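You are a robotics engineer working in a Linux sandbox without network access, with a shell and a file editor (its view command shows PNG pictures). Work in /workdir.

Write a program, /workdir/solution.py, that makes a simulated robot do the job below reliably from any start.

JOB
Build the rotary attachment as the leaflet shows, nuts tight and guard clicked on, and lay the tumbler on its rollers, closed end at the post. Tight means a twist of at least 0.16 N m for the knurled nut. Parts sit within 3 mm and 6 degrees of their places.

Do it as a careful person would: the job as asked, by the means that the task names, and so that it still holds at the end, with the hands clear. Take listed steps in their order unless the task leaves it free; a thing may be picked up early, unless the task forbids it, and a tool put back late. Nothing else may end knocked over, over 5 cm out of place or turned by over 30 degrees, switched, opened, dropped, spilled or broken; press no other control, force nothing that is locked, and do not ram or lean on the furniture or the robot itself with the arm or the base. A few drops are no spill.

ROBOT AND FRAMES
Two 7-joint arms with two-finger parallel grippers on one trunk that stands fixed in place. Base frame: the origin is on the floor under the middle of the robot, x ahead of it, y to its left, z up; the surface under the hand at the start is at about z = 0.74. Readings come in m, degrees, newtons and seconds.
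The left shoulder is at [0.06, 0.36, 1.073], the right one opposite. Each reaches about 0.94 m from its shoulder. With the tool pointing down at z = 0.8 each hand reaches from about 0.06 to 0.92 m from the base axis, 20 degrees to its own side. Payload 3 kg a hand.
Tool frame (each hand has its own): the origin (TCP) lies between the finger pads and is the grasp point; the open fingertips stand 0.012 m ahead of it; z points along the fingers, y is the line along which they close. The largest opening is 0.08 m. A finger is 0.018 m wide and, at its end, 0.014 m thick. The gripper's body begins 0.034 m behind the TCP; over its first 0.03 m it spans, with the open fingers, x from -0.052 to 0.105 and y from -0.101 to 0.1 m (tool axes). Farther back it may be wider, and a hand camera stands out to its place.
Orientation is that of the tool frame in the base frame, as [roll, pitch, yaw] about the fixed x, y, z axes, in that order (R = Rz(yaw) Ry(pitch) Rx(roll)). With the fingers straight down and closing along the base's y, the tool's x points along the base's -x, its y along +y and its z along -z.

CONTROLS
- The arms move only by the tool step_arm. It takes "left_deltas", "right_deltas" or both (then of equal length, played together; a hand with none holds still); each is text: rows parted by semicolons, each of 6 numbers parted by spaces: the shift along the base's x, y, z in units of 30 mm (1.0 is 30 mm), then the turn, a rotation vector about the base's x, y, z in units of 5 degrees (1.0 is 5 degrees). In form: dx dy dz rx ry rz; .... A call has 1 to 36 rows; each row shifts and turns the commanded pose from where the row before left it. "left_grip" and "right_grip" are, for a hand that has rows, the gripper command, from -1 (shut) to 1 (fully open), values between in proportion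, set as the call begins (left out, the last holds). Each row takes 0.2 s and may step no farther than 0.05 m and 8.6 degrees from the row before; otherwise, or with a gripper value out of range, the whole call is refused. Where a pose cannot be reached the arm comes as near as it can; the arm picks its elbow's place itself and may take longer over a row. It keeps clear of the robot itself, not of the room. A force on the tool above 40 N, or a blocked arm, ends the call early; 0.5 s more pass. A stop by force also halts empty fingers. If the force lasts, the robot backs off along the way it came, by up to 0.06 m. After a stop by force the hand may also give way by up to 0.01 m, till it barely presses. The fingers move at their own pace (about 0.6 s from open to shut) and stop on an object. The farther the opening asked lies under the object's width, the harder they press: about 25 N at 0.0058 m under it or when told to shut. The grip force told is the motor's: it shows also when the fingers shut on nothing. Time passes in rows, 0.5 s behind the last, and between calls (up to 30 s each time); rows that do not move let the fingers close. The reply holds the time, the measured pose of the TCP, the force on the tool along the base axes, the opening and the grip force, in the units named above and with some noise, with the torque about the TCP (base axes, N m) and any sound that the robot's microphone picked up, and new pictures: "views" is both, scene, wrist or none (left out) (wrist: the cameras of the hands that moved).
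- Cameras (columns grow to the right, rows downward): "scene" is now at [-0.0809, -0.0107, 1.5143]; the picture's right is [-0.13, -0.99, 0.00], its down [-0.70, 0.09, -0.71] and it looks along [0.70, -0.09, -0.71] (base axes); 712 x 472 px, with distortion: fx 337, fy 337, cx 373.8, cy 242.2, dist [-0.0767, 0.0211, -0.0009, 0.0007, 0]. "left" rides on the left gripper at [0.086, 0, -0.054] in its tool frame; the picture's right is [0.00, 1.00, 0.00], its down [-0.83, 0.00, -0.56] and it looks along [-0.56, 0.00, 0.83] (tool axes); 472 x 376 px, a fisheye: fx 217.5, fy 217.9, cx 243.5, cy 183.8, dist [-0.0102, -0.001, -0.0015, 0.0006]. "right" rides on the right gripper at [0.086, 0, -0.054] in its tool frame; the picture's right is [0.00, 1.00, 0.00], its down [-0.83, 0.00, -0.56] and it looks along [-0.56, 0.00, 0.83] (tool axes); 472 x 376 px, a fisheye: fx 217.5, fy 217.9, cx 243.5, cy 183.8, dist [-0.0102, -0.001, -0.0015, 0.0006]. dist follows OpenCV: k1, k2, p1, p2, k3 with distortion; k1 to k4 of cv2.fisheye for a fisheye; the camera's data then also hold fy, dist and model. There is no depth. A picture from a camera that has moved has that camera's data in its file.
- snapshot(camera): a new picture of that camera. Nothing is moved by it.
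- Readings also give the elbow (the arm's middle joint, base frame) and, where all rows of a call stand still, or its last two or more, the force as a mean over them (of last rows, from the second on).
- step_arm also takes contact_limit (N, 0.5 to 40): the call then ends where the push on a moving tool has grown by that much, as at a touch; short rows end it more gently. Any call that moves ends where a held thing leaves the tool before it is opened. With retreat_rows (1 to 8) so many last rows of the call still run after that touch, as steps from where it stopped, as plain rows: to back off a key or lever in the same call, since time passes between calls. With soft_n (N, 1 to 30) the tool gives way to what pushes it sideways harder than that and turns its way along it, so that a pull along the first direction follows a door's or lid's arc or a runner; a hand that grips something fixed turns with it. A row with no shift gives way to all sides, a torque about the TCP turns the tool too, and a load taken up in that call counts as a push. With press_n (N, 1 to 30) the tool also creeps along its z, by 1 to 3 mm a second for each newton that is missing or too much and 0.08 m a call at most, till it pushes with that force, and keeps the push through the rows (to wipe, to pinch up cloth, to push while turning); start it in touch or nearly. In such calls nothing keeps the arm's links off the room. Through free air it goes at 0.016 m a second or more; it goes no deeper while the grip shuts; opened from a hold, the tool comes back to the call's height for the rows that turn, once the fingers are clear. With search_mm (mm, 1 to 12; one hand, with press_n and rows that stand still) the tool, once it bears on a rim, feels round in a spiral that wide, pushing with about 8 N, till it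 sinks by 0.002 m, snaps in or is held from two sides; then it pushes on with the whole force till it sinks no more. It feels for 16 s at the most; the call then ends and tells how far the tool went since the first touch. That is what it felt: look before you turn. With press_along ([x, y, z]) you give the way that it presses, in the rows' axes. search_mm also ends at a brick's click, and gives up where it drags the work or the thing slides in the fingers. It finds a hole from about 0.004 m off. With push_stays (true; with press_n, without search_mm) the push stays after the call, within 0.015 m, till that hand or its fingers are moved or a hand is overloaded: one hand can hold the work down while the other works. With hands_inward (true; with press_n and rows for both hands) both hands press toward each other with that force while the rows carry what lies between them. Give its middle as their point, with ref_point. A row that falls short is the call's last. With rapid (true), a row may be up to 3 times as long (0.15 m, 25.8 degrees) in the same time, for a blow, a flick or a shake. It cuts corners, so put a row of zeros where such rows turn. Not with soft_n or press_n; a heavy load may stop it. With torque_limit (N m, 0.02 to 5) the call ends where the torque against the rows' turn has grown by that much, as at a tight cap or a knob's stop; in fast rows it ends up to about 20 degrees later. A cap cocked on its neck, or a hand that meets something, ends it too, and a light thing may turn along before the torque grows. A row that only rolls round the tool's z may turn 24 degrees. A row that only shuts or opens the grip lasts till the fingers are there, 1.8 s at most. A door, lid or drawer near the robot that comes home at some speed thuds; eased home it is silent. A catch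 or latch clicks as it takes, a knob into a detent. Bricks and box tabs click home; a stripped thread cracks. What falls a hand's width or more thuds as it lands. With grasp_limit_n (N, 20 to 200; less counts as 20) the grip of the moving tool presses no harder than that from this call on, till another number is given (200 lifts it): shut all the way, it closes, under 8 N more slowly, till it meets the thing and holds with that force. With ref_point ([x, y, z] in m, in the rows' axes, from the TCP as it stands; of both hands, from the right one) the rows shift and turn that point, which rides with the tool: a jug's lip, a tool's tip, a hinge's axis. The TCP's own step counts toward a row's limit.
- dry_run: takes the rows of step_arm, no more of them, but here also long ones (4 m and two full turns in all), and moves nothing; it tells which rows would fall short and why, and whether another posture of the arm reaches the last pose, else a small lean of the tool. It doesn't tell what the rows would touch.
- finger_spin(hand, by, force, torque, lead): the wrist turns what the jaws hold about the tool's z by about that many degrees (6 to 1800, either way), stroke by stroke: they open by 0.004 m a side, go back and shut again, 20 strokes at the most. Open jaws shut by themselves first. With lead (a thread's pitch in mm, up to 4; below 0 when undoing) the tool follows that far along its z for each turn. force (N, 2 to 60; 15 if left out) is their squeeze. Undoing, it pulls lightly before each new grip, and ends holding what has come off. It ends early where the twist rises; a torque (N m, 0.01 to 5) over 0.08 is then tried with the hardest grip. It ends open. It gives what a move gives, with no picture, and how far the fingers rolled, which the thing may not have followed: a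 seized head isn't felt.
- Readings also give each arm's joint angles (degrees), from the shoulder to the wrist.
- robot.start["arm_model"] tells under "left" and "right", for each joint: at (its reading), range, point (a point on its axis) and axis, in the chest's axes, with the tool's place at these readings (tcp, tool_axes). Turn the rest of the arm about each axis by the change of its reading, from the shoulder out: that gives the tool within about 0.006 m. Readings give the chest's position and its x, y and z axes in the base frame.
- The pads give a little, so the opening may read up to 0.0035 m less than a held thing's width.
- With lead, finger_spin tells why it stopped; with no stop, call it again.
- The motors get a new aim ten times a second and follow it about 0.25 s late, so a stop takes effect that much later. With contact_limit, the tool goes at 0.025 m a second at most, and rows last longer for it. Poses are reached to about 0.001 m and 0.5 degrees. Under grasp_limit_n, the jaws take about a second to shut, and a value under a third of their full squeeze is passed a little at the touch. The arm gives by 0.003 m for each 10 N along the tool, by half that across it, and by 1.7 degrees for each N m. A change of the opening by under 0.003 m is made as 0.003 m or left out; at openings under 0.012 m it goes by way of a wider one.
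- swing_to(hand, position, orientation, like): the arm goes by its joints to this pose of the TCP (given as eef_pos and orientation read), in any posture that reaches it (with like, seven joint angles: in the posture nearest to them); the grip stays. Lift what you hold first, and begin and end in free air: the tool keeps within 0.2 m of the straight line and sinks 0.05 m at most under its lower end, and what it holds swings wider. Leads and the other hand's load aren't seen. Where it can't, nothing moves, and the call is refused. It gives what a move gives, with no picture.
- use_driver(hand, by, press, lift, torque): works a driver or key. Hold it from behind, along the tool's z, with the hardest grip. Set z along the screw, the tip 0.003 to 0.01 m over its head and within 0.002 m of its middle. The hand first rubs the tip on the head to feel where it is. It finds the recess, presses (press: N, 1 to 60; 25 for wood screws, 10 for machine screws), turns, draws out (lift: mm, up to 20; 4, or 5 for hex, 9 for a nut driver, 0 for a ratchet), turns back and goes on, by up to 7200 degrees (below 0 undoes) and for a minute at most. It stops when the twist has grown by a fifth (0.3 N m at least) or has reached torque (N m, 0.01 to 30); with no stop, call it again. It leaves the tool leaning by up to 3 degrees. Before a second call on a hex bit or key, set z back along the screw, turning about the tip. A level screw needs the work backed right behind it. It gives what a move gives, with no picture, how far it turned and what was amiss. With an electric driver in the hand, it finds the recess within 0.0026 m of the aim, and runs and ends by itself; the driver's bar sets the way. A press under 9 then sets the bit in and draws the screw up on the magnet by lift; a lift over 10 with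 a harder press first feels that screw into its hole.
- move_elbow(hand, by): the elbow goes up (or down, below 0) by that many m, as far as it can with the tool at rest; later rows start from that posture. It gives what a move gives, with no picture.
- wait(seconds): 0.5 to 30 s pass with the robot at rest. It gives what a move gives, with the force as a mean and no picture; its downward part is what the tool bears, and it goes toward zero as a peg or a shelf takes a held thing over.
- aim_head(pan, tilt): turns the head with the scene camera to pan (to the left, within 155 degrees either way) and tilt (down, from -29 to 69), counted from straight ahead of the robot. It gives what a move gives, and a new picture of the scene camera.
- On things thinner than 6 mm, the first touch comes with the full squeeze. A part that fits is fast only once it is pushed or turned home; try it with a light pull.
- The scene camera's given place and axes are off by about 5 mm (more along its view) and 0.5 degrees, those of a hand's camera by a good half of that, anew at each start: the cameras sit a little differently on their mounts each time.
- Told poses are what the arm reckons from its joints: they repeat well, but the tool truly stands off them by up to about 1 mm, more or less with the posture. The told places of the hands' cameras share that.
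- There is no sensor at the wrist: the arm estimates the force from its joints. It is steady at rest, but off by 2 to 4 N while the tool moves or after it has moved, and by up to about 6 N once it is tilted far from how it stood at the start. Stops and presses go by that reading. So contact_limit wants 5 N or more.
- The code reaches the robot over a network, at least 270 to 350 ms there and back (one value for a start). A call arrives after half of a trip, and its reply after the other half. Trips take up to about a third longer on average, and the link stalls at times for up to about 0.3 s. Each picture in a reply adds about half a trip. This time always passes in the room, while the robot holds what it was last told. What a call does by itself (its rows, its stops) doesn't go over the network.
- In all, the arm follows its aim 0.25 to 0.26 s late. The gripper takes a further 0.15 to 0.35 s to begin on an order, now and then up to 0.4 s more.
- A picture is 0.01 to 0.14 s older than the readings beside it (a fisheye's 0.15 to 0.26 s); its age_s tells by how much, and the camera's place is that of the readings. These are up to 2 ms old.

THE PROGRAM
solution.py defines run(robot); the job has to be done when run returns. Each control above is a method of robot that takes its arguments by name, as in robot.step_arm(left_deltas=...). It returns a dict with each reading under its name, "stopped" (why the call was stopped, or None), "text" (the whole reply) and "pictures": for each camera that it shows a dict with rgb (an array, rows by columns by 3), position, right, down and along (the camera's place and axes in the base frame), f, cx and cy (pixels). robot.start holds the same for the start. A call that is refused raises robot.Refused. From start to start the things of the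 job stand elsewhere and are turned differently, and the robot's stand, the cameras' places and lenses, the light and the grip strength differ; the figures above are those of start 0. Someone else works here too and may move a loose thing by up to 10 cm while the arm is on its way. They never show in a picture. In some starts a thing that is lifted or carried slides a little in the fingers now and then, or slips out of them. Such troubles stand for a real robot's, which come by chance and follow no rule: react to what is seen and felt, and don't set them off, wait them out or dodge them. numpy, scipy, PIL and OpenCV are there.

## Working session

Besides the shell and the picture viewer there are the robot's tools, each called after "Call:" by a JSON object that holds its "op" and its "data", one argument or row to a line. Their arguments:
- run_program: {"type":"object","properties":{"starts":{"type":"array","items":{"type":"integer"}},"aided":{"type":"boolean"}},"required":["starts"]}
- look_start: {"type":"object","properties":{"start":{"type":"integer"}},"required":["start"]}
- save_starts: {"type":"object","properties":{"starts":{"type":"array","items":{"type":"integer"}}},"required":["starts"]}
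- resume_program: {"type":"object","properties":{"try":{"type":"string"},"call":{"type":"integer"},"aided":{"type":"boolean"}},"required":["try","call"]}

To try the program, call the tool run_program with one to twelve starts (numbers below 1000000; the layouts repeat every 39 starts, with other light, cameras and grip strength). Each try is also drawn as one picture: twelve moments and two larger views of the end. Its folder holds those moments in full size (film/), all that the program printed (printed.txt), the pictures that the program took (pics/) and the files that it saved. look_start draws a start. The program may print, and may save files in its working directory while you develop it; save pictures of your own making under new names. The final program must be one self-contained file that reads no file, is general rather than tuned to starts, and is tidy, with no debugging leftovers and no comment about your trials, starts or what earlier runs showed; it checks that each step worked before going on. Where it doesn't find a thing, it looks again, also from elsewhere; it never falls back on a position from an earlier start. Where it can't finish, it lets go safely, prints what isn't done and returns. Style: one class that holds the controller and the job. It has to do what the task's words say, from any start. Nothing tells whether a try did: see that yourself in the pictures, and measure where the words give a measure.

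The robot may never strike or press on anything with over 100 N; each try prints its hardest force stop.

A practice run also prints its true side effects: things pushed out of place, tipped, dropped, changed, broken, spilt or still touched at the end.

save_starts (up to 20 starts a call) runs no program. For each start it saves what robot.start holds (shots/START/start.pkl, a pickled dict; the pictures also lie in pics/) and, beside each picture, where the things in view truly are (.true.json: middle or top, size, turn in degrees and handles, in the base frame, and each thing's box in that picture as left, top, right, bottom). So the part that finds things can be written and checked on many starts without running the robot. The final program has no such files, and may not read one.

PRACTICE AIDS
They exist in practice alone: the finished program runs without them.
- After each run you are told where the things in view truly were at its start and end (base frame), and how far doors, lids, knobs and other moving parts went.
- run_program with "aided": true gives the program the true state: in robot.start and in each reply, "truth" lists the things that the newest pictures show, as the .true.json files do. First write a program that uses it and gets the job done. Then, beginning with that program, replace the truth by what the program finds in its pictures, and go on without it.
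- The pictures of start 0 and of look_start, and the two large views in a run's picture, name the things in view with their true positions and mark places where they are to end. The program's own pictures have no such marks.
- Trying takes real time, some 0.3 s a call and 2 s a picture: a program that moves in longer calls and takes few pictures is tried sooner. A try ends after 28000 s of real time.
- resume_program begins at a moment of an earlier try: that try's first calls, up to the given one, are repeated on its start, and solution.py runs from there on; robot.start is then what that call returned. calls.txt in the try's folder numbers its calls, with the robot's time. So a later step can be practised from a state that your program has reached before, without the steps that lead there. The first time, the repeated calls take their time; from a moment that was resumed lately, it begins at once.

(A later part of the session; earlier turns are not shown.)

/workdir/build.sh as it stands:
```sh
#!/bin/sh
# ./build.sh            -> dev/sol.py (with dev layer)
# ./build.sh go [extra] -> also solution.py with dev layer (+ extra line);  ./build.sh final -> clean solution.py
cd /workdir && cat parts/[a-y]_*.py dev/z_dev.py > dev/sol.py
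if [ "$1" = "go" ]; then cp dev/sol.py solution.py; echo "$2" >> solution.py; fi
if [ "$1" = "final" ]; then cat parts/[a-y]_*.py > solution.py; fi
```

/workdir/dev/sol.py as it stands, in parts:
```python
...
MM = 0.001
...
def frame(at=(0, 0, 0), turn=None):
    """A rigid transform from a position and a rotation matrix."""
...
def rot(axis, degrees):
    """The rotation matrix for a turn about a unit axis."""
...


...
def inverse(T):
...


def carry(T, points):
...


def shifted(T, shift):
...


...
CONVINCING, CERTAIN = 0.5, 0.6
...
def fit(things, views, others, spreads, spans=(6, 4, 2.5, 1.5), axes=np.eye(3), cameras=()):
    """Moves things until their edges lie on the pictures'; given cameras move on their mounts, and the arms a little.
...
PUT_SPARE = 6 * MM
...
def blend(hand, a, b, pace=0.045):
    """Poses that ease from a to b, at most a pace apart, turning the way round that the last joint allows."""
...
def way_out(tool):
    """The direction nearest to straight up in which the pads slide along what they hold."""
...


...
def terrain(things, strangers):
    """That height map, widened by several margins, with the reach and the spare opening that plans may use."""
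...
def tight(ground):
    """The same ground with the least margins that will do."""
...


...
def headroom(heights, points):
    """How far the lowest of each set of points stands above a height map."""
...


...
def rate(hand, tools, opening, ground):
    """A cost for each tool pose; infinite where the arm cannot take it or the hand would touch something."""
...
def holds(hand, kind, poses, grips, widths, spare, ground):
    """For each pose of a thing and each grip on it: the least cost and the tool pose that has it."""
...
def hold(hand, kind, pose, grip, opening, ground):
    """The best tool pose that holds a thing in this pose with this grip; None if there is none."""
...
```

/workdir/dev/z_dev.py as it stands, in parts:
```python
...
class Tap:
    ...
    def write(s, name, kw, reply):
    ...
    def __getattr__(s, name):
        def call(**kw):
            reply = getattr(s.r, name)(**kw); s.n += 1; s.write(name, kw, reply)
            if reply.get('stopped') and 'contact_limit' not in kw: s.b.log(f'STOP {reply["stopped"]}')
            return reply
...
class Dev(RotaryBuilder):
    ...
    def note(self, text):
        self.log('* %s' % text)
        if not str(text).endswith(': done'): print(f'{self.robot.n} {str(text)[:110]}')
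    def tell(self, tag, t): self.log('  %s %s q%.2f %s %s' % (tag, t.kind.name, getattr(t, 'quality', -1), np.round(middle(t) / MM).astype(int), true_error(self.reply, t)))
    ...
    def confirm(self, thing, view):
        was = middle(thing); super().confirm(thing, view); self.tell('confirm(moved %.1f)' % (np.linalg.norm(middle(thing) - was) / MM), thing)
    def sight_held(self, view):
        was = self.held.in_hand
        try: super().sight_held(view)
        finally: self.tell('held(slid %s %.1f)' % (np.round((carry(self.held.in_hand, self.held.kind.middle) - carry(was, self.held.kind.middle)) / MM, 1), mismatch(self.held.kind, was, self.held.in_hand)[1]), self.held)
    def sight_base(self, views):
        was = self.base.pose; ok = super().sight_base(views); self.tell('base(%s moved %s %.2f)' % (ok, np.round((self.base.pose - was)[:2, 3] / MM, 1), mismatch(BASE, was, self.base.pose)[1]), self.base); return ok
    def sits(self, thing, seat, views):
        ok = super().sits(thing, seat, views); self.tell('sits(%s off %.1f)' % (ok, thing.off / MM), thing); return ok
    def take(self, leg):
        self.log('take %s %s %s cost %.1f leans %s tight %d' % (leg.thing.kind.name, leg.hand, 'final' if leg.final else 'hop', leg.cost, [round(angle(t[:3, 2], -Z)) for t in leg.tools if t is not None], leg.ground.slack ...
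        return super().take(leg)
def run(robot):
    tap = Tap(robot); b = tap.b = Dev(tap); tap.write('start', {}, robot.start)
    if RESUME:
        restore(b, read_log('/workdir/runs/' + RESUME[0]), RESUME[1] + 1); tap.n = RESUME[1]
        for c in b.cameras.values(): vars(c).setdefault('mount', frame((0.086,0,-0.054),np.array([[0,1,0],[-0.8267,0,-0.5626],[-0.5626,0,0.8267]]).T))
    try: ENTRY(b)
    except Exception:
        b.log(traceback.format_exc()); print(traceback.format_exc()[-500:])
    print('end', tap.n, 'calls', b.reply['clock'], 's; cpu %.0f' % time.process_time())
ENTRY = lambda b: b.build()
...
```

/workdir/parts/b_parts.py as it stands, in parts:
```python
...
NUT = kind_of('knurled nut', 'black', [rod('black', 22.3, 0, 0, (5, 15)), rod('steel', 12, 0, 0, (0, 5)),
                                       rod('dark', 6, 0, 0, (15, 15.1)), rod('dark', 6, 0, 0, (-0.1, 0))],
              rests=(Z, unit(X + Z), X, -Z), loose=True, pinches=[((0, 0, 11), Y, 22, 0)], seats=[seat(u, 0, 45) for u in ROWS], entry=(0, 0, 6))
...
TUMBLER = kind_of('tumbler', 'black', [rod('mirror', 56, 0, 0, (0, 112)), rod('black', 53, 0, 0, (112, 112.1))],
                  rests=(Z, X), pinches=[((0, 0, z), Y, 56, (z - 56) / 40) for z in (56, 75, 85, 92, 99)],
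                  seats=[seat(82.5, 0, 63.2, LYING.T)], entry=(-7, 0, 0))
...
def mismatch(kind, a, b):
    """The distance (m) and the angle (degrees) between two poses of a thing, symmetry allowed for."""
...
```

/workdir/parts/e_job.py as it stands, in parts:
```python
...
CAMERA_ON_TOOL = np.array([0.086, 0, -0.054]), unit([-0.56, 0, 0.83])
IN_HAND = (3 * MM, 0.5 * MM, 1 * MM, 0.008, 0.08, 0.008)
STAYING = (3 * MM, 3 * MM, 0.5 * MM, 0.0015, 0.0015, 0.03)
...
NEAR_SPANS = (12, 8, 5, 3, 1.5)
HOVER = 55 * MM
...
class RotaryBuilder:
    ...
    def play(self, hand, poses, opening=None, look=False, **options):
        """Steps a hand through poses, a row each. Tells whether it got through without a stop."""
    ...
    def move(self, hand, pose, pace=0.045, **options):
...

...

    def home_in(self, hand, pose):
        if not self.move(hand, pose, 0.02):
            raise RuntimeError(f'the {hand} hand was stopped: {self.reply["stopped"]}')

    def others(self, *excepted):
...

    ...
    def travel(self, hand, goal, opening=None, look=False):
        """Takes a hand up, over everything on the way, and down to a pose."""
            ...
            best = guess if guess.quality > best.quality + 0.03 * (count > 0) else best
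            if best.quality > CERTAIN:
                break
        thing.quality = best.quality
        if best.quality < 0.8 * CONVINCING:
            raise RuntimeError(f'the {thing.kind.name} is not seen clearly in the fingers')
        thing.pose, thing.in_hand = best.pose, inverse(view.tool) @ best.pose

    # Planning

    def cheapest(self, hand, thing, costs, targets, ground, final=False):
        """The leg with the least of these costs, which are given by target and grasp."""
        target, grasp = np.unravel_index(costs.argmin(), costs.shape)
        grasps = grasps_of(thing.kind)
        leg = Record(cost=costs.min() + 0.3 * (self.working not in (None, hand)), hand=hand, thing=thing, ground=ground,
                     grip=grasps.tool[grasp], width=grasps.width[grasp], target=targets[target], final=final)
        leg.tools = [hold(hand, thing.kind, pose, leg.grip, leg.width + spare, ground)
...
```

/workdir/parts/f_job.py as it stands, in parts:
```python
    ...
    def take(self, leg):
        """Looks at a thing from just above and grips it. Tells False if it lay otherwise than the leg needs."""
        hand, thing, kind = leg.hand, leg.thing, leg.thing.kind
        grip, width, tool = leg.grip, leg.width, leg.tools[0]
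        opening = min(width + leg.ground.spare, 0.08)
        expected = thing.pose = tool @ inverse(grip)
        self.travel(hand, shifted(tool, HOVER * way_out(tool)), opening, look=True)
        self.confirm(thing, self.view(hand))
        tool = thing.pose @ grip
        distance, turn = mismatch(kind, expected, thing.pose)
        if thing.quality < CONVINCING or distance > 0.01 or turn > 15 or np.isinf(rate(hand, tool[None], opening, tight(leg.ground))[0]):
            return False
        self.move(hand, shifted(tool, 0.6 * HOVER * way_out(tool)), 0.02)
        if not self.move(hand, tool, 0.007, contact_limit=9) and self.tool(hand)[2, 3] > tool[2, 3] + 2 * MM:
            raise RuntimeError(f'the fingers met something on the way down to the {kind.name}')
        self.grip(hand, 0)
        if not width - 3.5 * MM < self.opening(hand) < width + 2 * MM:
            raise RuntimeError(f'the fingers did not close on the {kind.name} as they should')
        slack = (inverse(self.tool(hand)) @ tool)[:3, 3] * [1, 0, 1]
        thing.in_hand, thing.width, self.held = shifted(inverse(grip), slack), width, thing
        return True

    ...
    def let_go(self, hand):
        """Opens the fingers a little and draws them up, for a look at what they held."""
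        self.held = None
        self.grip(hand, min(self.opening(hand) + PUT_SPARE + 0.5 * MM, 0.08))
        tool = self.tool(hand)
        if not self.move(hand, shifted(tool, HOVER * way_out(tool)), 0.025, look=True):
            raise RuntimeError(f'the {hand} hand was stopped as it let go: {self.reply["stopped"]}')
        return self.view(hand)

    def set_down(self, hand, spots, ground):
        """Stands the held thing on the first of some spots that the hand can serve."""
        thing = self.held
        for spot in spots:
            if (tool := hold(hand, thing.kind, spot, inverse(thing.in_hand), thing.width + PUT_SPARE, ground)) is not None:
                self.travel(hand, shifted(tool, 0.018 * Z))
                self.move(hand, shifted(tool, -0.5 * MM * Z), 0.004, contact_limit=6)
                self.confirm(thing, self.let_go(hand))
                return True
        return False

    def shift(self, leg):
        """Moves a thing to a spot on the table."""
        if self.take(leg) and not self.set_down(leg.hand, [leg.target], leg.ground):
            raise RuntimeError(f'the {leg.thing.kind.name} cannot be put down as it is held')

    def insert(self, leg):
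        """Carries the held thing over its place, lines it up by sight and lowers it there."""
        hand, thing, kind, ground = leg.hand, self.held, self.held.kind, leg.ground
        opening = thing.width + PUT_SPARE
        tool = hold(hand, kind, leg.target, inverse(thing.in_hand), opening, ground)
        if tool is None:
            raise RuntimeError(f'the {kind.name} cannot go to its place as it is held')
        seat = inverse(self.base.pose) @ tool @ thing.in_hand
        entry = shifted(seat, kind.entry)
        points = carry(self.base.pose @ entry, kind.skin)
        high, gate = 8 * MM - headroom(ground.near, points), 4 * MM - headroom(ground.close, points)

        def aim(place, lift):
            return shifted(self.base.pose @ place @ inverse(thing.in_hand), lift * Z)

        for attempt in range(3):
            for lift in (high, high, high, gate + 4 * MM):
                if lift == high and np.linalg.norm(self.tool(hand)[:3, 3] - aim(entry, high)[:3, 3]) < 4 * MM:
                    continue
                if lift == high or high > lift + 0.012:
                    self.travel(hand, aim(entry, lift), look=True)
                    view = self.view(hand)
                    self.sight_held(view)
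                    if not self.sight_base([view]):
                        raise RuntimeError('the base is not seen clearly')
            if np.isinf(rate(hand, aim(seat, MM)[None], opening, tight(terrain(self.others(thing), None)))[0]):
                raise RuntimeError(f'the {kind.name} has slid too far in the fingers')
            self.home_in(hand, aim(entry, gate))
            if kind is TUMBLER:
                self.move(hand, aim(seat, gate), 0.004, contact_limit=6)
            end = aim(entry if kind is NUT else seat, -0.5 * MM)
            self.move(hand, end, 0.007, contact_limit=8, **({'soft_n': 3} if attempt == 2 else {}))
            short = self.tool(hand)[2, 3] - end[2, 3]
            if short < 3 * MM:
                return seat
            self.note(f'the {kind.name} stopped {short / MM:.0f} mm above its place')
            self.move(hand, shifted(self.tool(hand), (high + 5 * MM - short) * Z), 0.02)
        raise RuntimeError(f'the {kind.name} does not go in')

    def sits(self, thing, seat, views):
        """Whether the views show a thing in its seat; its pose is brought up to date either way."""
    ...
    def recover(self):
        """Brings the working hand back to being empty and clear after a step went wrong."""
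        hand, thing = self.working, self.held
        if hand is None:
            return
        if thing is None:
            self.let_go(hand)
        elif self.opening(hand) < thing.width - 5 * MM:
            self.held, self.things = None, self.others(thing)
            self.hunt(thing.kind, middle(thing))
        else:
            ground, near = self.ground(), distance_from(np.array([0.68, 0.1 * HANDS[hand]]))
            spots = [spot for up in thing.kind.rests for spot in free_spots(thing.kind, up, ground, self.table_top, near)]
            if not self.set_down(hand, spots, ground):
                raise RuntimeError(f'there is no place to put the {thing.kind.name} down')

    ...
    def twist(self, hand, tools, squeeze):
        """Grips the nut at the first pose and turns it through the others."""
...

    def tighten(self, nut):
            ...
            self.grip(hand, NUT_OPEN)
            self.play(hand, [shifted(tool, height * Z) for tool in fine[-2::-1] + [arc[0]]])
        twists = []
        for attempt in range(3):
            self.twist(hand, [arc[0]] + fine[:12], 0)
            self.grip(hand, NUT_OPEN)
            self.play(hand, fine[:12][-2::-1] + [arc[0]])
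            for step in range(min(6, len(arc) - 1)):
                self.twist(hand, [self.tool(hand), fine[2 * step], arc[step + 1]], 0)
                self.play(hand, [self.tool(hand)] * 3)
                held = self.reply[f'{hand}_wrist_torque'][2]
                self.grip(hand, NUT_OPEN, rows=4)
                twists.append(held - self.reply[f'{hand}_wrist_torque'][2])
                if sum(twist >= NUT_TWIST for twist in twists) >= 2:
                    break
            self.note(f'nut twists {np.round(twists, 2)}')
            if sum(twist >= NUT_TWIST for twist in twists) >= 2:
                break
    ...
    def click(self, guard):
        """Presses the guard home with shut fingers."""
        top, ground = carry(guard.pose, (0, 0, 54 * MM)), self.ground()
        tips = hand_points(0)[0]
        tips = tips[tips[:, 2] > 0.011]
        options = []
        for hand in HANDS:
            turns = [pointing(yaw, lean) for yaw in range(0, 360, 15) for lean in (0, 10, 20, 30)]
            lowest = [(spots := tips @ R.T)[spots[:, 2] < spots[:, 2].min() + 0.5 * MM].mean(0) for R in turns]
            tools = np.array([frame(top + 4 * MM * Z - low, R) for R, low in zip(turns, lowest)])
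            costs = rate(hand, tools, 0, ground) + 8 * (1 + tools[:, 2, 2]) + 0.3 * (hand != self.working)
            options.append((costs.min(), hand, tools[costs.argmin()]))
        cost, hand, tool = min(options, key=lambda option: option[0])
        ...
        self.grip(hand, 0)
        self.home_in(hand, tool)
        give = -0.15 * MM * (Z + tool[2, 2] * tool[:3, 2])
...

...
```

```bash
cd /workdir; python - <<'E'
p='parts/e_job.py'; s=open(p).read()
s=s.replace("IN_HAND = (3 * MM, 0.5 * MM, 1 * MM, 0.008, 0.08, 0.008)","AS_TAKEN = (2 * MM, 0.2 * MM, 0.06 * MM, 0.001, 0.001, 0.002)\nSLID = (4 * MM, 0.2 * MM, 3 * MM, 0.002, 0.1, 0.002)")
a=s.index("    def sight_held(self"); b=s.index("    # Planning")
s=s[:a]+'''    def sight_held(self, view):
        """Finds how the held thing sits in the fingers: as it was taken, unless the view shows that it slid."""
        thing, axes = self.held, view.tool[:3, :3] @ self.held.axes
        best = Record(kind=thing.kind, pose=view.tool @ thing.in_hand)
        fit([best], [view], self.others(thing), [AS_TAKEN], NEAR_SPANS, axes)
        needed = best.quality + 0.06
        for down, across, turn in itertools.product((0, 5, 10), (0, 6, -6), (0, 12, -12, 25, -25)):
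            slid = frame((across * MM, 0, down * MM), rot(Y, turn))
            guess = Record(kind=thing.kind, pose=view.tool @ slid @ thing.in_hand)
            fit([guess], [view], self.others(thing), [SLID], NEAR_SPANS, axes)
            if guess.quality > needed:
                best, needed = guess, guess.quality + 0.02
            if best.quality > CERTAIN:
                break
        thing.quality = best.quality
        if best.quality < 0.8 * CONVINCING:
            raise RuntimeError(f'the {thing.kind.name} is not seen clearly in the fingers')
        thing.pose, thing.in_hand = best.pose, inverse(view.tool) @ best.pose

'''+s[b:]
open(p,'w').write(s)

p='parts/f_job.py'; s=open(p).read()
s=s.replace("""        thing.in_hand, thing.width, self.held = shifted(inverse(grip), slack), width, thing
""","""        thing.in_hand, thing.width, thing.home = shifted(inverse(grip), slack), width, thing.pose
        up = way_out(tool) @ tool[:3, :3]
        thing.axes, self.held = np.array([np.cross(Y, up), Y, up]).T, thing
""")
a=s.index("    def set_down(self"); b=s.index("    def shift(self")
s=s[:a]+'''    def set_down(self, hand, spots, ground):
        """Stands the held thing on the handiest of some spots; where the fingertips are in the way, from just above it."""
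        thing = self.held
        for lift, margins in itertools.product((0, 3 * MM, 6 * MM), (ground, tight(ground))):
            costs, tools = holds(hand, thing.kind, [shifted(spot, lift * Z) for spot in spots], inverse(thing.in_hand)[None],
                                 np.array([thing.width]), PUT_SPARE, margins)
            if np.isfinite(costs.min()):
                tool = tools[np.argmin(costs[:, 0] + np.linspace(0, 3, len(spots))), 0]
                self.travel(hand, shifted(tool, 0.015 * Z))
                self.move(hand, shifted(tool, -0.5 * MM * Z), 0.005, contact_limit=6)
                thing.pose = shifted(tool @ thing.in_hand, -lift * Z)
                self.confirm(thing, self.let_go(hand))
                return True
        return False

'''+s[b:]
a=s.index("        for attempt in range(3):\n            for lift"); b=s.index("    def sits(self")
s=s[:a]+'''        for _ in range(2):
            for lift in (high, high, gate + 5 * MM):
                self.travel(hand, aim(entry, lift), look=True) if lift < high else None
                if lift == high and np.linalg.norm(self.tool(hand)[:3, 3] - aim(entry, high)[:3, 3]) < 5 * MM:
                    continue
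'''+s[b:]
a=s.index("    def insert(self"); b=s.index("    def sits(self")
s=s[:a]+'''    def insert(self, leg):
        """Carries the held thing over its place, lines it up by sight and lowers it there."""
        hand, thing, kind, ground = leg.hand, self.held, self.held.kind, leg.ground
        opening = thing.width + PUT_SPARE
        tool = hold(hand, kind, leg.target, inverse(thing.in_hand), opening, ground)
        if tool is None:
            raise RuntimeError(f'the {kind.name} cannot go to its place as it is held')
        seat = inverse(self.base.pose) @ tool @ thing.in_hand
        entry = shifted(seat, kind.entry)
        points = carry(self.base.pose @ entry, kind.skin)
        high, gate = 8 * MM - headroom(ground.near, points), 3 * MM - headroom(ground.close, points)

        def aim(place, lift):
            return shifted(self.base.pose @ place @ inverse(thing.in_hand), lift * Z)

        for _ in range(2):
            for _ in range(3):
                self.travel(hand, aim(entry, high), look=True)
                view = self.view(hand)
                self.sight_held(view)
                if not self.sight_base([view]):
                    raise RuntimeError('the base is not seen clearly')
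                if mismatch(kind, thing.pose, shifted(self.base.pose @ entry, high * Z))[0] < 6 * MM:
                    break
            if np.isinf(rate(hand, aim(seat, MM)[None], opening, tight(terrain(self.others(thing), None)))[0]):
                raise RuntimeError(f'the {kind.name} has slid too far in the fingers')
            self.home_in(hand, aim(entry, high - 2 * MM), aim(entry, gate))
            if kind is TUMBLER:
                self.move(hand, aim(seat, gate), 0.004, contact_limit=6)
            if self.lower(hand, aim(entry if kind is NUT else seat, -0.5 * MM)[2, 3]):
                return seat
            self.move(hand, shifted(self.tool(hand), (aim(entry, high)[2, 3] - self.tool(hand)[2, 3]) * Z), 0.02)
        raise RuntimeError(f'the {kind.name} does not go in')

    def lower(self, hand, height):
        """Lowers the held thing till the tool is at a height; held up on a pin's tip, it is rubbed round till it drops on."""
        for radius in (2.5, 3.5, 2.5, 4.5, None):
            start = self.aims[hand]
            self.move(hand, shifted(start, (height - start[2, 3]) * Z), 0.007, contact_limit=7)
            short = self.tool(hand)[2, 3] - height
            if short < 2.5 * MM or radius is None or self.held.kind is TUMBLER:
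                return short < 3.5 * MM
            self.note(f'the {self.held.kind.name} is held up {short / MM:.0f} mm above its place')
            start, times = self.aims[hand], np.linspace(0, 1, 23)
            swirl = radius * np.minimum(1, np.minimum(1.6 * times, 8 - 8 * times)) * np.exp(17j * times)
            depths = np.minimum(2.5 + 3.5 * times, short / MM + 1)
            self.play(hand, [shifted(start, np.array([side.real, side.imag, -depth]) * MM) for side, depth in zip(swirl, depths)])
            self.play(hand, [frame(self.tool(hand)[:3, 3], start[:3, :3])])

'''+s[b:]
s=s.replace("""            if not self.set_down(hand, spots, ground):
                raise RuntimeError(f'there is no place""","""            if not self.set_down(hand, [thing.home] + spots, ground):
                raise RuntimeError(f'there is no place""")
s=s.replace("self.home_in(hand, tool)","self.home_in(hand, tool)")
s=s.replace("self.twist(hand, [self.tool(hand), fine","self.twist(hand, [self.aims[hand], fine").replace("self.play(hand, [self.tool(hand)] * 3)","self.play(hand, [self.aims[hand]] * 3)")
s=s.replace("""        tool = self.tool(hand)
        if not self.move(hand, shifted(tool, HOVER""","""        tool = self.aims[hand]
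        if not self.move(hand, shifted(tool, HOVER""")
open(p,'w').write(s)
p='parts/e_job.py'; s=open(p).read()
s=s.replace("""    def home_in(self, hand, pose):
        if not self.move(hand, pose, 0.02):
""","""    def home_in(self, hand, *poses):
        \"\"\"Moves slowly through some poses nearby.\"\"\"
        stops = [self.aims[hand], *poses]
        if not self.play(hand, [pose for a, b in zip(stops, stops[1:]) for pose in blend(hand, a, b, 0.02)]):
""")
open(p,'w').write(s)
p='dev/z_dev.py'; s=open(p).read()
s=s.replace("if reply.get('stopped') and","if reply.get('stopped') and 'press_n' not in kw and")
s=s.replace("        if not str(text).endswith(': done'):","        if not str(text).endswith((': done','above its place')) and not str(text).startswith('press'):")
s=s.replace("print(traceback.format_exc()[-500:])","print(traceback.format_exc()[-150:])")
open(p,'w').write(s)
E
./build.sh go; cd dev; cat > tr.sh <<'E'
#!/bin/sh
# compact trace: tr.sh RUN [from] [to]
awk -v a=${2:-0} -v z=${3:-9999} '$1+0>=a && $1+0<=z || $1+0==0' /workdir/runs/$1/trace.txt | grep -v '^ *File\|^   *[~^a-z]\|^$\| map \|: done' | sed 's/bearing //; s/keeper //; s/knurled //; s/gear //; s/stop post/post/; s/ tilt / t /; s/  */ /g; s/\[ /[/g' | cut -c1-150
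E
chmod +x tr.sh; python u4.py 0
```

```text
0 14s blL7/7(2) blL7/7(1) bl>L0/0(5) blR0/0(2) tu>R7/7(2) bl>L7/7(6) blR7/7(1) moL0/0(0) roR0/4(2) roR0/4(2) baR7/7(2) baR0/0(1) nuR7/7(1) [R0 270] nu>R22/22(7) nu>R7/37(7) nuR0/0(0) [R0 270] guR7/7(2) poR0/0(0) tuR67/23(9)
```

Call:
{"op": "run_program", "data": {
  "starts": [0,2,4,5],
  "aided": true
}}

```text
start 0: the program ran to its end; ended at 1524 s after 528 calls; force stops 0; side effects: none; picture: runs/016_start0/film.png
truly, at the start (base frame, m): rotary base middle [0.756, -0.031, 0.776], turned -86.0 degrees; bearing block middle [0.753, 0.145, 0.757], turned 77.0 degrees; bearing block middle [0.656, 0.171, 0.757], turned 151.0 degrees; bearing block middle [0.66, 0.276, 0.757], turned -53.0 degrees; bearing block middle [0.843, 0.292, 0.757], turned -27.0 degrees; stepper motor middle [0.76, 0.247, 0.763], turned -71.0 degrees; drive roller middle [0.682, -0.301, 0.763], turned -90.0 degrees; drive roller middle [0.682, -0.359, 0.763], turned -90.0 degrees; keeper bar middle [0.595, 0.1, 0.758], turned -90.0 degrees; keeper bar middle [0.592, 0.036, 0.758], turned -92.0 degrees; stop post middle [0.595, -0.11, 0.793], turned 0.0 degrees; steel tumbler middle [0.739, -0.234, 0.796], turned -13.0 degrees; knurled nut middle [0.554, -0.023, 0.752], turned -52.0 degrees; knurled nut middle [0.532, -0.092, 0.751], turned -94.0 degrees; gear guard middle [0.633, -0.196, 0.767], turned 31.0 degrees; gripper finger middle [0.595, 0.36, 0.764], turned 8.0 degrees
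truly, at the end (base frame, m): rotary base middle [0.755, -0.031, 0.776], turned -86.0 degrees; bearing block middle [0.728, 0.021, 0.771], turned -86.0 degrees; bearing block middle [0.74, -0.151, 0.771], turned -86.0 degrees; stepper motor middle [0.749, 0.073, 0.777], turned -86.0 degrees; drive roller middle [0.781, -0.053, 0.784], turned -176.0 degrees; drive roller middle [0.733, -0.056, 0.784], turned -176.0 degrees; keeper bar middle [0.764, -0.149, 0.794], turned -86.0 degrees; keeper bar middle [0.752, 0.023, 0.794], turned -86.0 degrees; stop post middle [0.606, -0.073, 0.752], turned -32.0 degrees; steel tumbler middle [0.531, -0.4, 0.796], turned -44.0 degrees; knurled nut middle [0.752, 0.023, 0.806], turned 10.0 degrees; knurled nut middle [0.763, -0.149, 0.806], turned -38.0 degrees; gear guard middle [0.75, 0.048, 0.781], turned -86.0 degrees; gripper finger middle [0.595, 0.42, 0.764], turned 0.0 degrees; gripper finger middle [0.595, 0.48, 0.764], turned -8.0 degrees; gripper finger middle [0.595, 0.36, 0.764], turned 8.0 degrees
218 nut twists [0.05 0.05 0.06 0.04 0.11 0.09]
247 nut twists [ 0.05  0.05  0.06  0.04  0.11  0.09  0.    0.15  0.16  0.11 -0.01  0.13]
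276 nut twists [ 0.05  0.05  0.06  0.04  0.11  0.09  0.    0.15  0.16  0.11 -0.01  0.13
 -0.01 -0.06  0.07  0.03 -
287 the knurled nut is not where it was; looking for it
388 nut twists [-0.1   0.11  0.11  0.    0.2   0.04]
417 nut twists [-0.1   0.11  0.11  0.    0.2   0.04  0.12  0.1   0.11  0.08  0.11  0.03]
434 nut twists [-0.1   0.11  0.11  0.    0.2   0.04  0.12  0.1   0.11  0.08  0.11  0.03
  0.08  0.03  0.17]
500 the stop post does not go in
504 the stop post is not where it was; looking for it
506 no hand has room for the stop post
508 no hand has room for the stop post
510 no hand has room for the stop post
512 no hand has room for the stop post
514 no hand has room for the stop post
516 no hand has room for the stop post
518 no hand has room for the stop post
520 no hand has room for the stop post
522 no hand has room for the stop post
524 no hand has room for the stop post
526 no hand has room for the stop post
e "solution.py", line 1463, in mount
    raise RuntimeError(f'the {kind.name} could not be mounted')
RuntimeError: the stop post could not be mounted

end 528 calls 1524.1 s; cpu 99

start 2: the program ran to its end; ended at 1234 s after 379 calls; force stops 0; side effects: none; picture: runs/016_start2/film.png
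truly, at the start (base frame, m): rotary base middle [0.801, 0.054, 0.776], turned -96.0 degrees; bearing block middle [0.629, 0.205, 0.757], turned 73.0 degrees; bearing block middle [0.741, 0.31, 0.757], turned -54.0 degrees; bearing block middle [0.833, 0.244, 0.757], turned 123.0 degrees; bearing block middle [0.813, 0.303, 0.757], turned 144.0 degrees; stepper motor middle [0.638, 0.293, 0.763], turned 157.0 degrees; drive roller middle [0.732, -0.251, 0.763], turned -90.0 degrees; drive roller middle [0.732, -0.309, 0.763], turned -90.0 degrees; keeper bar middle [0.645, 0.147, 0.758], turned -87.0 degrees; keeper bar middle [0.645, 0.1, 0.758], turned -90.0 degrees; stop post middle [0.645, -0.06, 0.793], turned 0.0 degrees; steel tumbler middle [0.671, -0.171, 0.796], turned 29.0 degrees; knurled nut middle [0.66, 0.051, 0.752], turned -2.0 degrees; knurled nut middle [0.594, -0.045, 0.75], turned -79.0 degrees; gear guard middle [0.592, -0.192, 0.767], turned -173.0 degrees; gripper finger middle [0.645, 0.41, 0.764], turned 8.0 degrees
truly, at the end (base frame, m): rotary base middle [0.8, 0.054, 0.776], turned -97.0 degrees; bearing block middle [0.782, 0.11, 0.771], turned 83.0 degrees; bearing block middle [0.81, -0.066, 0.771], turned -97.0 degrees; bearing block middle [0.762, -0.061, 0.771], turned 83.0 degrees; stepper motor middle [0.812, 0.157, 0.777], turned -96.0 degrees; drive roller middle [0.773, 0.034, 0.784], turned 173.0 degrees; drive roller middle [0.821, 0.027, 0.784], turned 173.0 degrees; keeper bar middle [0.786, -0.064, 0.794], turned -97.0 degrees; keeper bar middle [0.806, 0.108, 0.794], turned -97.0 degrees; stop post middle [0.79, -0.037, 0.802], turned -36.0 degrees; steel tumbler middle [0.796, 0.026, 0.816], turned 173.0 degrees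; knurled nut middle [0.806, 0.107, 0.806], turned 72.0 degrees; knurled nut middle [0.787, -0.063, 0.806], turned 79.0 degrees; gear guard middle [0.809, 0.133, 0.781], turned -96.0 degrees; dropper bottle middle [0.555, -0.47, 0.784], turned -90.0 degrees; lens brush middle [0.555, -0.55, 0.791], turned -90.0 degrees
202 nut twists [0.06 0.09 0.1  0.04 0.03 0.08]
231 nut twists [0.06 0.09 0.1  0.04 0.03 0.08 0.11 0.1  0.21 0.06 0.01 0.16]
328 nut twists [0.25 0.22]
end 379 calls 1233.7 s; cpu 47

start 4: the program ran to its end; ended at 493 s after 117 calls; force stops 0; side effects: none; picture: runs/016_start4/film.png
truly, at the start (base frame, m): rotary base middle [0.788, 0.111, 0.776], turned -97.0 degrees; bearing block middle [0.605, 0.348, 0.757], turned 14.0 degrees; bearing block middle [0.654, 0.298, 0.757], turned -163.0 degrees; bearing block middle [0.581, 0.076, 0.757], turned 68.0 degrees; bearing block middle [0.596, 0.263, 0.757], turned 126.0 degrees; stepper motor middle [0.903, 0.406, 0.763], turned -15.0 degrees; drive roller middle [0.732, -0.201, 0.763], turned -90.0 degrees; drive roller middle [0.732, -0.259, 0.763], turned -90.0 degrees; keeper bar middle [0.644, 0.198, 0.758], turned -76.0 degrees; keeper bar middle [0.645, 0.15, 0.758], turned -90.0 degrees; stop post middle [0.645, -0.01, 0.793], turned 0.0 degrees; steel tumbler middle [0.731, -0.088, 0.796], turned 1.0 degrees; knurled nut middle [0.672, 0.094, 0.752], turned 160.0 degrees; knurled nut middle [0.629, 0.041, 0.752], turned -1.0 degrees; gear guard middle [0.659, -0.108, 0.767], turned -166.0 degrees; gripper finger middle [0.645, 0.46, 0.764], turned 8.0 degrees
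truly, at the end (base frame, m): rotary base middle [0.786, 0.112, 0.776], turned -96.0 degrees; bearing block middle [0.797, -0.008, 0.771], turned 84.0 degrees; bearing block middle [0.815, 0.163, 0.771], turned -97.0 degrees; bearing block middle [0.749, -0.003, 0.771], turned -96.0 degrees; bearing block middle [0.767, 0.168, 0.771], turned -96.0 degrees; stepper motor middle [0.843, 0.274, 0.771], turned 151.0 degrees; drive roller middle [0.732, -0.201, 0.763], turned -90.0 degrees; drive roller middle [0.732, -0.259, 0.763], turned -90.0 degrees; keeper bar middle [0.644, 0.198, 0.758], turned -76.0 degrees; keeper bar middle [0.645, 0.15, 0.758], turned -90.0 degrees; stop post middle [0.645, -0.01, 0.793], turned 0.0 degrees; steel tumbler middle [0.566, -0.267, 0.796], turned -30.0 degrees; knurled nut middle [0.672, 0.094, 0.752], turned 160.0 degrees; knurled nut middle [0.629, 0.041, 0.752], turned -1.0 degrees; gear guard middle [0.659, -0.108, 0.767], turned -166.0 degrees; lens brush middle [0.555, -0.5, 0.791], turned -90.0 degrees
71 the motor slipped out of the fingers
75 the motor is not where it was; looking for it
79 the motor is not where it was; looking for it
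83 the motor is not where it was; looking for it
87 the motor is not where it was; looking for it
91 the motor is not where it was; looking for it
95 the motor is not where it was; looking for it
99 the motor is not where it was; looking for it
103 the motor is not where it was; looking for it
107 the motor is not where it was; looking for it
111 the motor is not where it was; looking for it
115 the motor is not where it was; looking for it
 File "solution.py", line 1463, in mount
    raise RuntimeError(f'the {kind.name} could not be mounted')
RuntimeError: the motor could not be mounted

end 117 calls 493.2 s; cpu 78

start 5: the program ran to its end; ended at 1615 s after 478 calls; force stops 0; side effects: none; picture: runs/016_start5/film.png
truly, at the start (base frame, m): rotary base middle [0.746, 0.151, 0.776], turned -91.0 degrees; bearing block middle [0.666, 0.353, 0.757], turned 98.0 degrees; bearing block middle [0.593, 0.402, 0.757], turned -50.0 degrees; bearing block middle [0.659, 0.439, 0.757], turned 174.0 degrees; bearing block middle [0.575, 0.334, 0.757], turned -56.0 degrees; stepper motor middle [0.771, 0.393, 0.763], turned 7.0 degrees; drive roller middle [0.682, -0.151, 0.763], turned -90.0 degrees; drive roller middle [0.682, -0.209, 0.763], turned -90.0 degrees; keeper bar middle [0.592, 0.236, 0.758], turned -89.0 degrees; keeper bar middle [0.595, 0.2, 0.758], turned -90.0 degrees; stop post middle [0.595, 0.04, 0.793], turned 0.0 degrees; steel tumbler middle [0.777, -0.054, 0.796], turned 174.0 degrees; knurled nut middle [0.589, 0.12, 0.752], turned 95.0 degrees; knurled nut middle [0.531, 0.103, 0.747], turned 36.0 degrees; gear guard middle [0.657, -0.056, 0.767], turned -61.0 degrees; gripper finger middle [0.595, 0.51,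 0.764], turned 8.0 degrees
truly, at the end (base frame, m): rotary base middle [0.745, 0.152, 0.776], turned -91.0 degrees; bearing block middle [0.769, 0.206, 0.771], turned 89.0 degrees; bearing block middle [0.767, 0.034, 0.771], turned 89.0 degrees; bearing block middle [0.719, 0.034, 0.771], turned 89.0 degrees; bearing block middle [0.721, 0.206, 0.771], turned -91.0 degrees; stepper motor middle [0.746, 0.256, 0.777], turned -91.0 degrees; drive roller middle [0.767, 0.127, 0.784], turned 179.0 degrees; drive roller middle [0.72, 0.128, 0.784], turned 179.0 degrees; keeper bar middle [0.743, 0.034, 0.794], turned -91.0 degrees; keeper bar middle [0.746, 0.205, 0.794], turned -91.0 degrees; stop post middle [0.743, 0.062, 0.802], turned 59.0 degrees; steel tumbler middle [0.77, -0.364, 0.796], turned 144.0 degrees; knurled nut middle [0.745, 0.206, 0.806], turned 80.0 degrees; knurled nut middle [0.743, 0.034, 0.806], turned -82.0 degrees; gear guard middle [0.746, 0.231, 0.781], turned 89.0 degrees; inspection torch middle [0.665, -0.37, 0.787], turned -90.0 degrees
36 the tumbler is not where it was; looking for it
208 nut twists [ 0.12  0.03  0.03 -0.08  0.02  0.36]
237 nut twists [ 0.12  0.03  0.03 -0.08  0.02  0.36  0.01 -0.07  0.13  0.04 -0.18  0.24]
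336 nut twists [ 0.04 -0.12  0.04  0.   -0.02  0.24]
345 nut twists [ 0.04 -0.12  0.04  0.   -0.02  0.24  0.18]
382 the tumbler is not where it was; looking for it
389 the tumbler is not where it was; looking for it
402 no tumbler was found
412 the tumbler is not where it was; looking for it
419 the tumbler is not where it was; looking for it
426 the tumbler is not where it was; looking for it
433 the tumbler is not where it was; looking for it
440 the tumbler is not where it was; looking for it
447 the tumbler is not where it was; looking for it
454 the tumbler is not where it was; looking for it
461 the tumbler is not where it was; looking for it
474 no hand has room for the tumbler
476 no hand has room for the tumbler
ile "solution.py", line 1463, in mount
    raise RuntimeError(f'the {kind.name} could not be mounted')
RuntimeError: the tumbler could not be mounted

end 478 calls 1615.0 s; cpu 108
```

```bash
cd /workdir; dev/tr.sh 016_start2 100 400 | cut -c1-135
```

```text
 102 323.6 held(slid [0.9 0.2 -1.5] 0.1) bar q0.84 [786 -64 827] err [-1.1 1.2 1.2] yaw 83.5/-97.0 t 0.1/0
 102 323.6 base(True moved [-0.2 0.8] 0.13) base q0.70 [799 55 778] err [-1.7 0.8 2.1] yaw -96.3/-96.0 t 0.0/0
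 106 331.2 base(True moved [0.2 -0.2] 0.10) base q0.70 [800 55 778] err [-1.4 0.6 2.2] yaw -96.4/-96.0 t 0.0/0
 106 331.2 sits(True off 1.5) bar q0.82 [786 -63 796] err [-2.5 0.1 1.5] yaw 83.5/-96.0 t 1.1/0
 106 331.2 take nut left final cost 1.4 leans [8, 7] tight 0
 108 342.8 confirm(moved 3.9) nut q0.86 [659 50 749] err [-0.9 -1. -3.2] yaw -135.2/-2.0 t 1.5/0
 112 351.5 held(slid [2. 0.1 -3.4] 0.2) nut q0.82 [807 109 832] err [-0.4 0.3 0.1] yaw -156.0/-22.0 t 0.1/1
 112 351.5 base(True moved [1.2 0.2] 0.18) base q0.57 [801 55 779] err [-0.3 0.8 2.6] yaw -96.2/-96.0 t 0.1/0
 116 358.2 base(True moved [0.3 0. ] 0.09) base q0.61 [801 55 779] err [0.1 -0.2 3. ] yaw -96.3/-96.0 t 0.1/0
 116 358.2 sits(True off 1.0) nut q0.67 [807 108 813] err [-0.4 0.1 1.3] yaw -156.3/-22.0 t 1.1/0
 202 681.7 * nut twists [0.06 0.09 0.1 0.04 0.03 0.08]
 231 735.3 * nut twists [0.06 0.09 0.1 0.04 0.03 0.08 0.11 0.1 0.21 0.06 0.01 0.16]
 233 738.7 base(True moved [-1.3 -0.8] 0.14) base q0.62 [800 54 778] err [-1.2 -0.9 1.5] yaw -96.4/-96.0 t 0.0/0
 233 738.7 sits(True off 1.6) nut q0.69 [806 109 805] err [0.2 0.6 -1.5] yaw -156.4/72.0 t 0.7/0
 233 738.7 take nut left hop cost 9.5 leans [46, 0, 7] tight 0
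 235 750.7 confirm(moved 1.6) nut q0.81 [594 -44 748] err [-0. 0.7 -1.8] yaw 177.6/-79.0 t 42.1/42
 243 772.3 confirm(moved 2.7) nut q0.84 [674 -4 750] err [1.3 0.6 -2. ] yaw 15.0/121.0 t 1.5/0
 243 772.3 take nut right final cost 1.9 leans [7, 7] tight 0
 245 782.5 confirm(moved 1.4) nut q0.82 [673 -4 749] err [0.2 1. -2.7] yaw 30.0/121.0 t 2.1/0
 249 791.3 held(slid [1.9 0. -5.2] 2.4) nut q0.77 [785 -65 833] err [-1.4 -1.2 1.4] yaw 38.5/129.0 t 2.3/2
 249 791.3 base(True moved [0.5 0.9] 0.11) base q0.63 [800 55 778] err [-0.8 0. 2.4] yaw -96.4/-96.0 t 0.1/0
 251 794.7 * the nut is held up 9 mm above its place
 254 802.8 * the nut is held up 9 mm above its place
 259 814.3 base(True moved [-0.1 -1. ] 0.07) base q0.64 [800 54 777] err [-0.8 -1. 1.3] yaw -96.5/-96.0 t 0.1/0
 259 814.3 sits(True off 1.1) nut q0.66 [786 -63 812] err [-1.8 0.1 0.4] yaw 38.5/128.0 t 1.4/0
 328 1105.5 * nut twists [0.25 0.22]
 330 1108.8 base(True moved [0.2 1.7] 0.17) base q0.53 [800 56 778] err [0.3 1.7 1.8] yaw -96.6/-97.0 t 0.0/0
 330 1108.8 sits(True off 1.4) nut q0.68 [786 -62 805] err [-0.6 0.9 -1.1] yaw 38.4/79.0 t 0.6/0
 330 1108.8 take guard left final cost 4.0 leans [30, 30] tight 0
 333 1124.5 confirm(moved 1.4) guard q0.84 [591 -192 767] err [-0.8 -0.1 -0. ] yaw 7.0/-173.0 t 0.0/0
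 337 1136.0 held(slid [0.7 0.1 -0.4] 0.0) guard q0.79 [809 135 827] err [-1.4 -0.6 -0.4] yaw 83.5/-96.0 t 0.2/0
 337 1136.0 base(True moved [-1.8 -2.4] 0.16) base q0.67 [799 53 777] err [-1.4 -0.7 1.5] yaw -96.5/-97.0 t 0.1/0
 341 1143.2 base(True moved [0.3 -0.4] 0.05) base q0.69 [799 53 778] err [-1.2 -1.1 1.8] yaw -96.4/-97.0 t 0.0/0
 341 1143.2 sits(True off 1.3) guard q0.89 [808 133 782] err [-1.5 -0.4 0.1] yaw 84.0/-96.0 t 0.4/0
 345 1150.9 * press 6 [-1.3, 1.3, 4.1] [0.8139, 0.136, 0.8222] None
 346 1152.0 * press 9 [-1.5, 1.5, 5.4] [0.8136, 0.1356, 0.8222] None
 347 1153.1 * press 12 [-1.7, 1.6, 7.1] [0.8142, 0.1359, 0.8221] None
 348 1154.2 * press 15 [-1.6, 1.5, 8.4] [0.8139, 0.1358, 0.8221] None
 349 1155.2 * press 18 [-3.0, 1.8, 10.4] [0.8144, 0.1359, 0.8221] None
 350 1156.3 * press 21 [-2.0, 1.8, 11.6] [0.8144, 0.136, 0.822] None
 351 1157.4 * press 24 [-2.1, 1.9, 11.6] [0.8144, 0.136, 0.822] None
 352 1158.5 * press 27 [-2.7, 2.0, 13.4] [0.8144, 0.1359, 0.822] None
 353 1159.6 * press 30 [-6.5, 2.4, 15.8] [0.8145, 0.1357, 0.8221] None
 354 1160.6 * press 33 [-7.3, 3.4, 17.7] [0.8144, 0.1355, 0.822] None
 355 1161.7 * press 36 [-10.4, 3.4, 18.8] [0.8135, 0.1358, 0.8212] None
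 356 1163.4 take post right final cost 0.6 leans [7, 8] tight 0
 358 1173.1 confirm(moved 1.2) post q0.80 [643 -62 793] err [-1.8 -1.9 -0.3] yaw 59.8/0.0 t 0.0/0
 362 1182.0 held(slid [0.3 0.1 -0. ] 0.0) post q0.57 [789 -38 844] err [-3.5 -0.6 0.2] yaw 23.6/-36.0 t 0.2/1
 362 1182.0 base(True moved [-0.2 0.9] 0.25) base q0.61 [799 54 777] err [-1.4 -0.1 1.5] yaw -96.6/-97.0 t 0.1/0
 366 1191.0 base(True moved [0.3 -0.1] 0.08) base q0.63 [799 54 777] err [-1. -0.2 1.3] yaw -96.7/-97.0 t 0.1/0
 366 1191.0 sits(True off 1.0) post q0.65 [788 -35 801] err [-1.9 -0.3 -1.4] yaw 23.3/-36.0 t 0.3/0
 366 1191.0 take tumbler left final cost 6.8 leans [60, 30] tight 0
 368 1204.6 confirm(moved 1.7) tumbler q0.55 [670 -169 796] err [-0.8 1.5 0. ] yaw -74.2/29.0 t 0.0/0
 373 1219.9 held(slid [-0. -0. -1.4] 0.5) tumbler q0.77 [796 35 829] err [-0.6 1.3 1.7] yaw -2.8/174.0 t 89.7/90
 373 1219.9 base(True moved [0.2 -0.3] 0.18) base q0.73 [799 53 778] err [-0.8 -0.6 2.1] yaw -96.5/-97.0 t 0.0/0
 378 1228.5 base(True moved [0.5 0.3] 0.15) base q0.59 [800 54 778] err [-0.3 -0.3 2.2] yaw -96.7/-97.0 t 0.0/0
 378 1228.5 sits(True off 2.0) tumbler q0.84 [796 27 819] err [-0.1 0.9 3.1] yaw -16.7/173.0 t 90.8/90
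```

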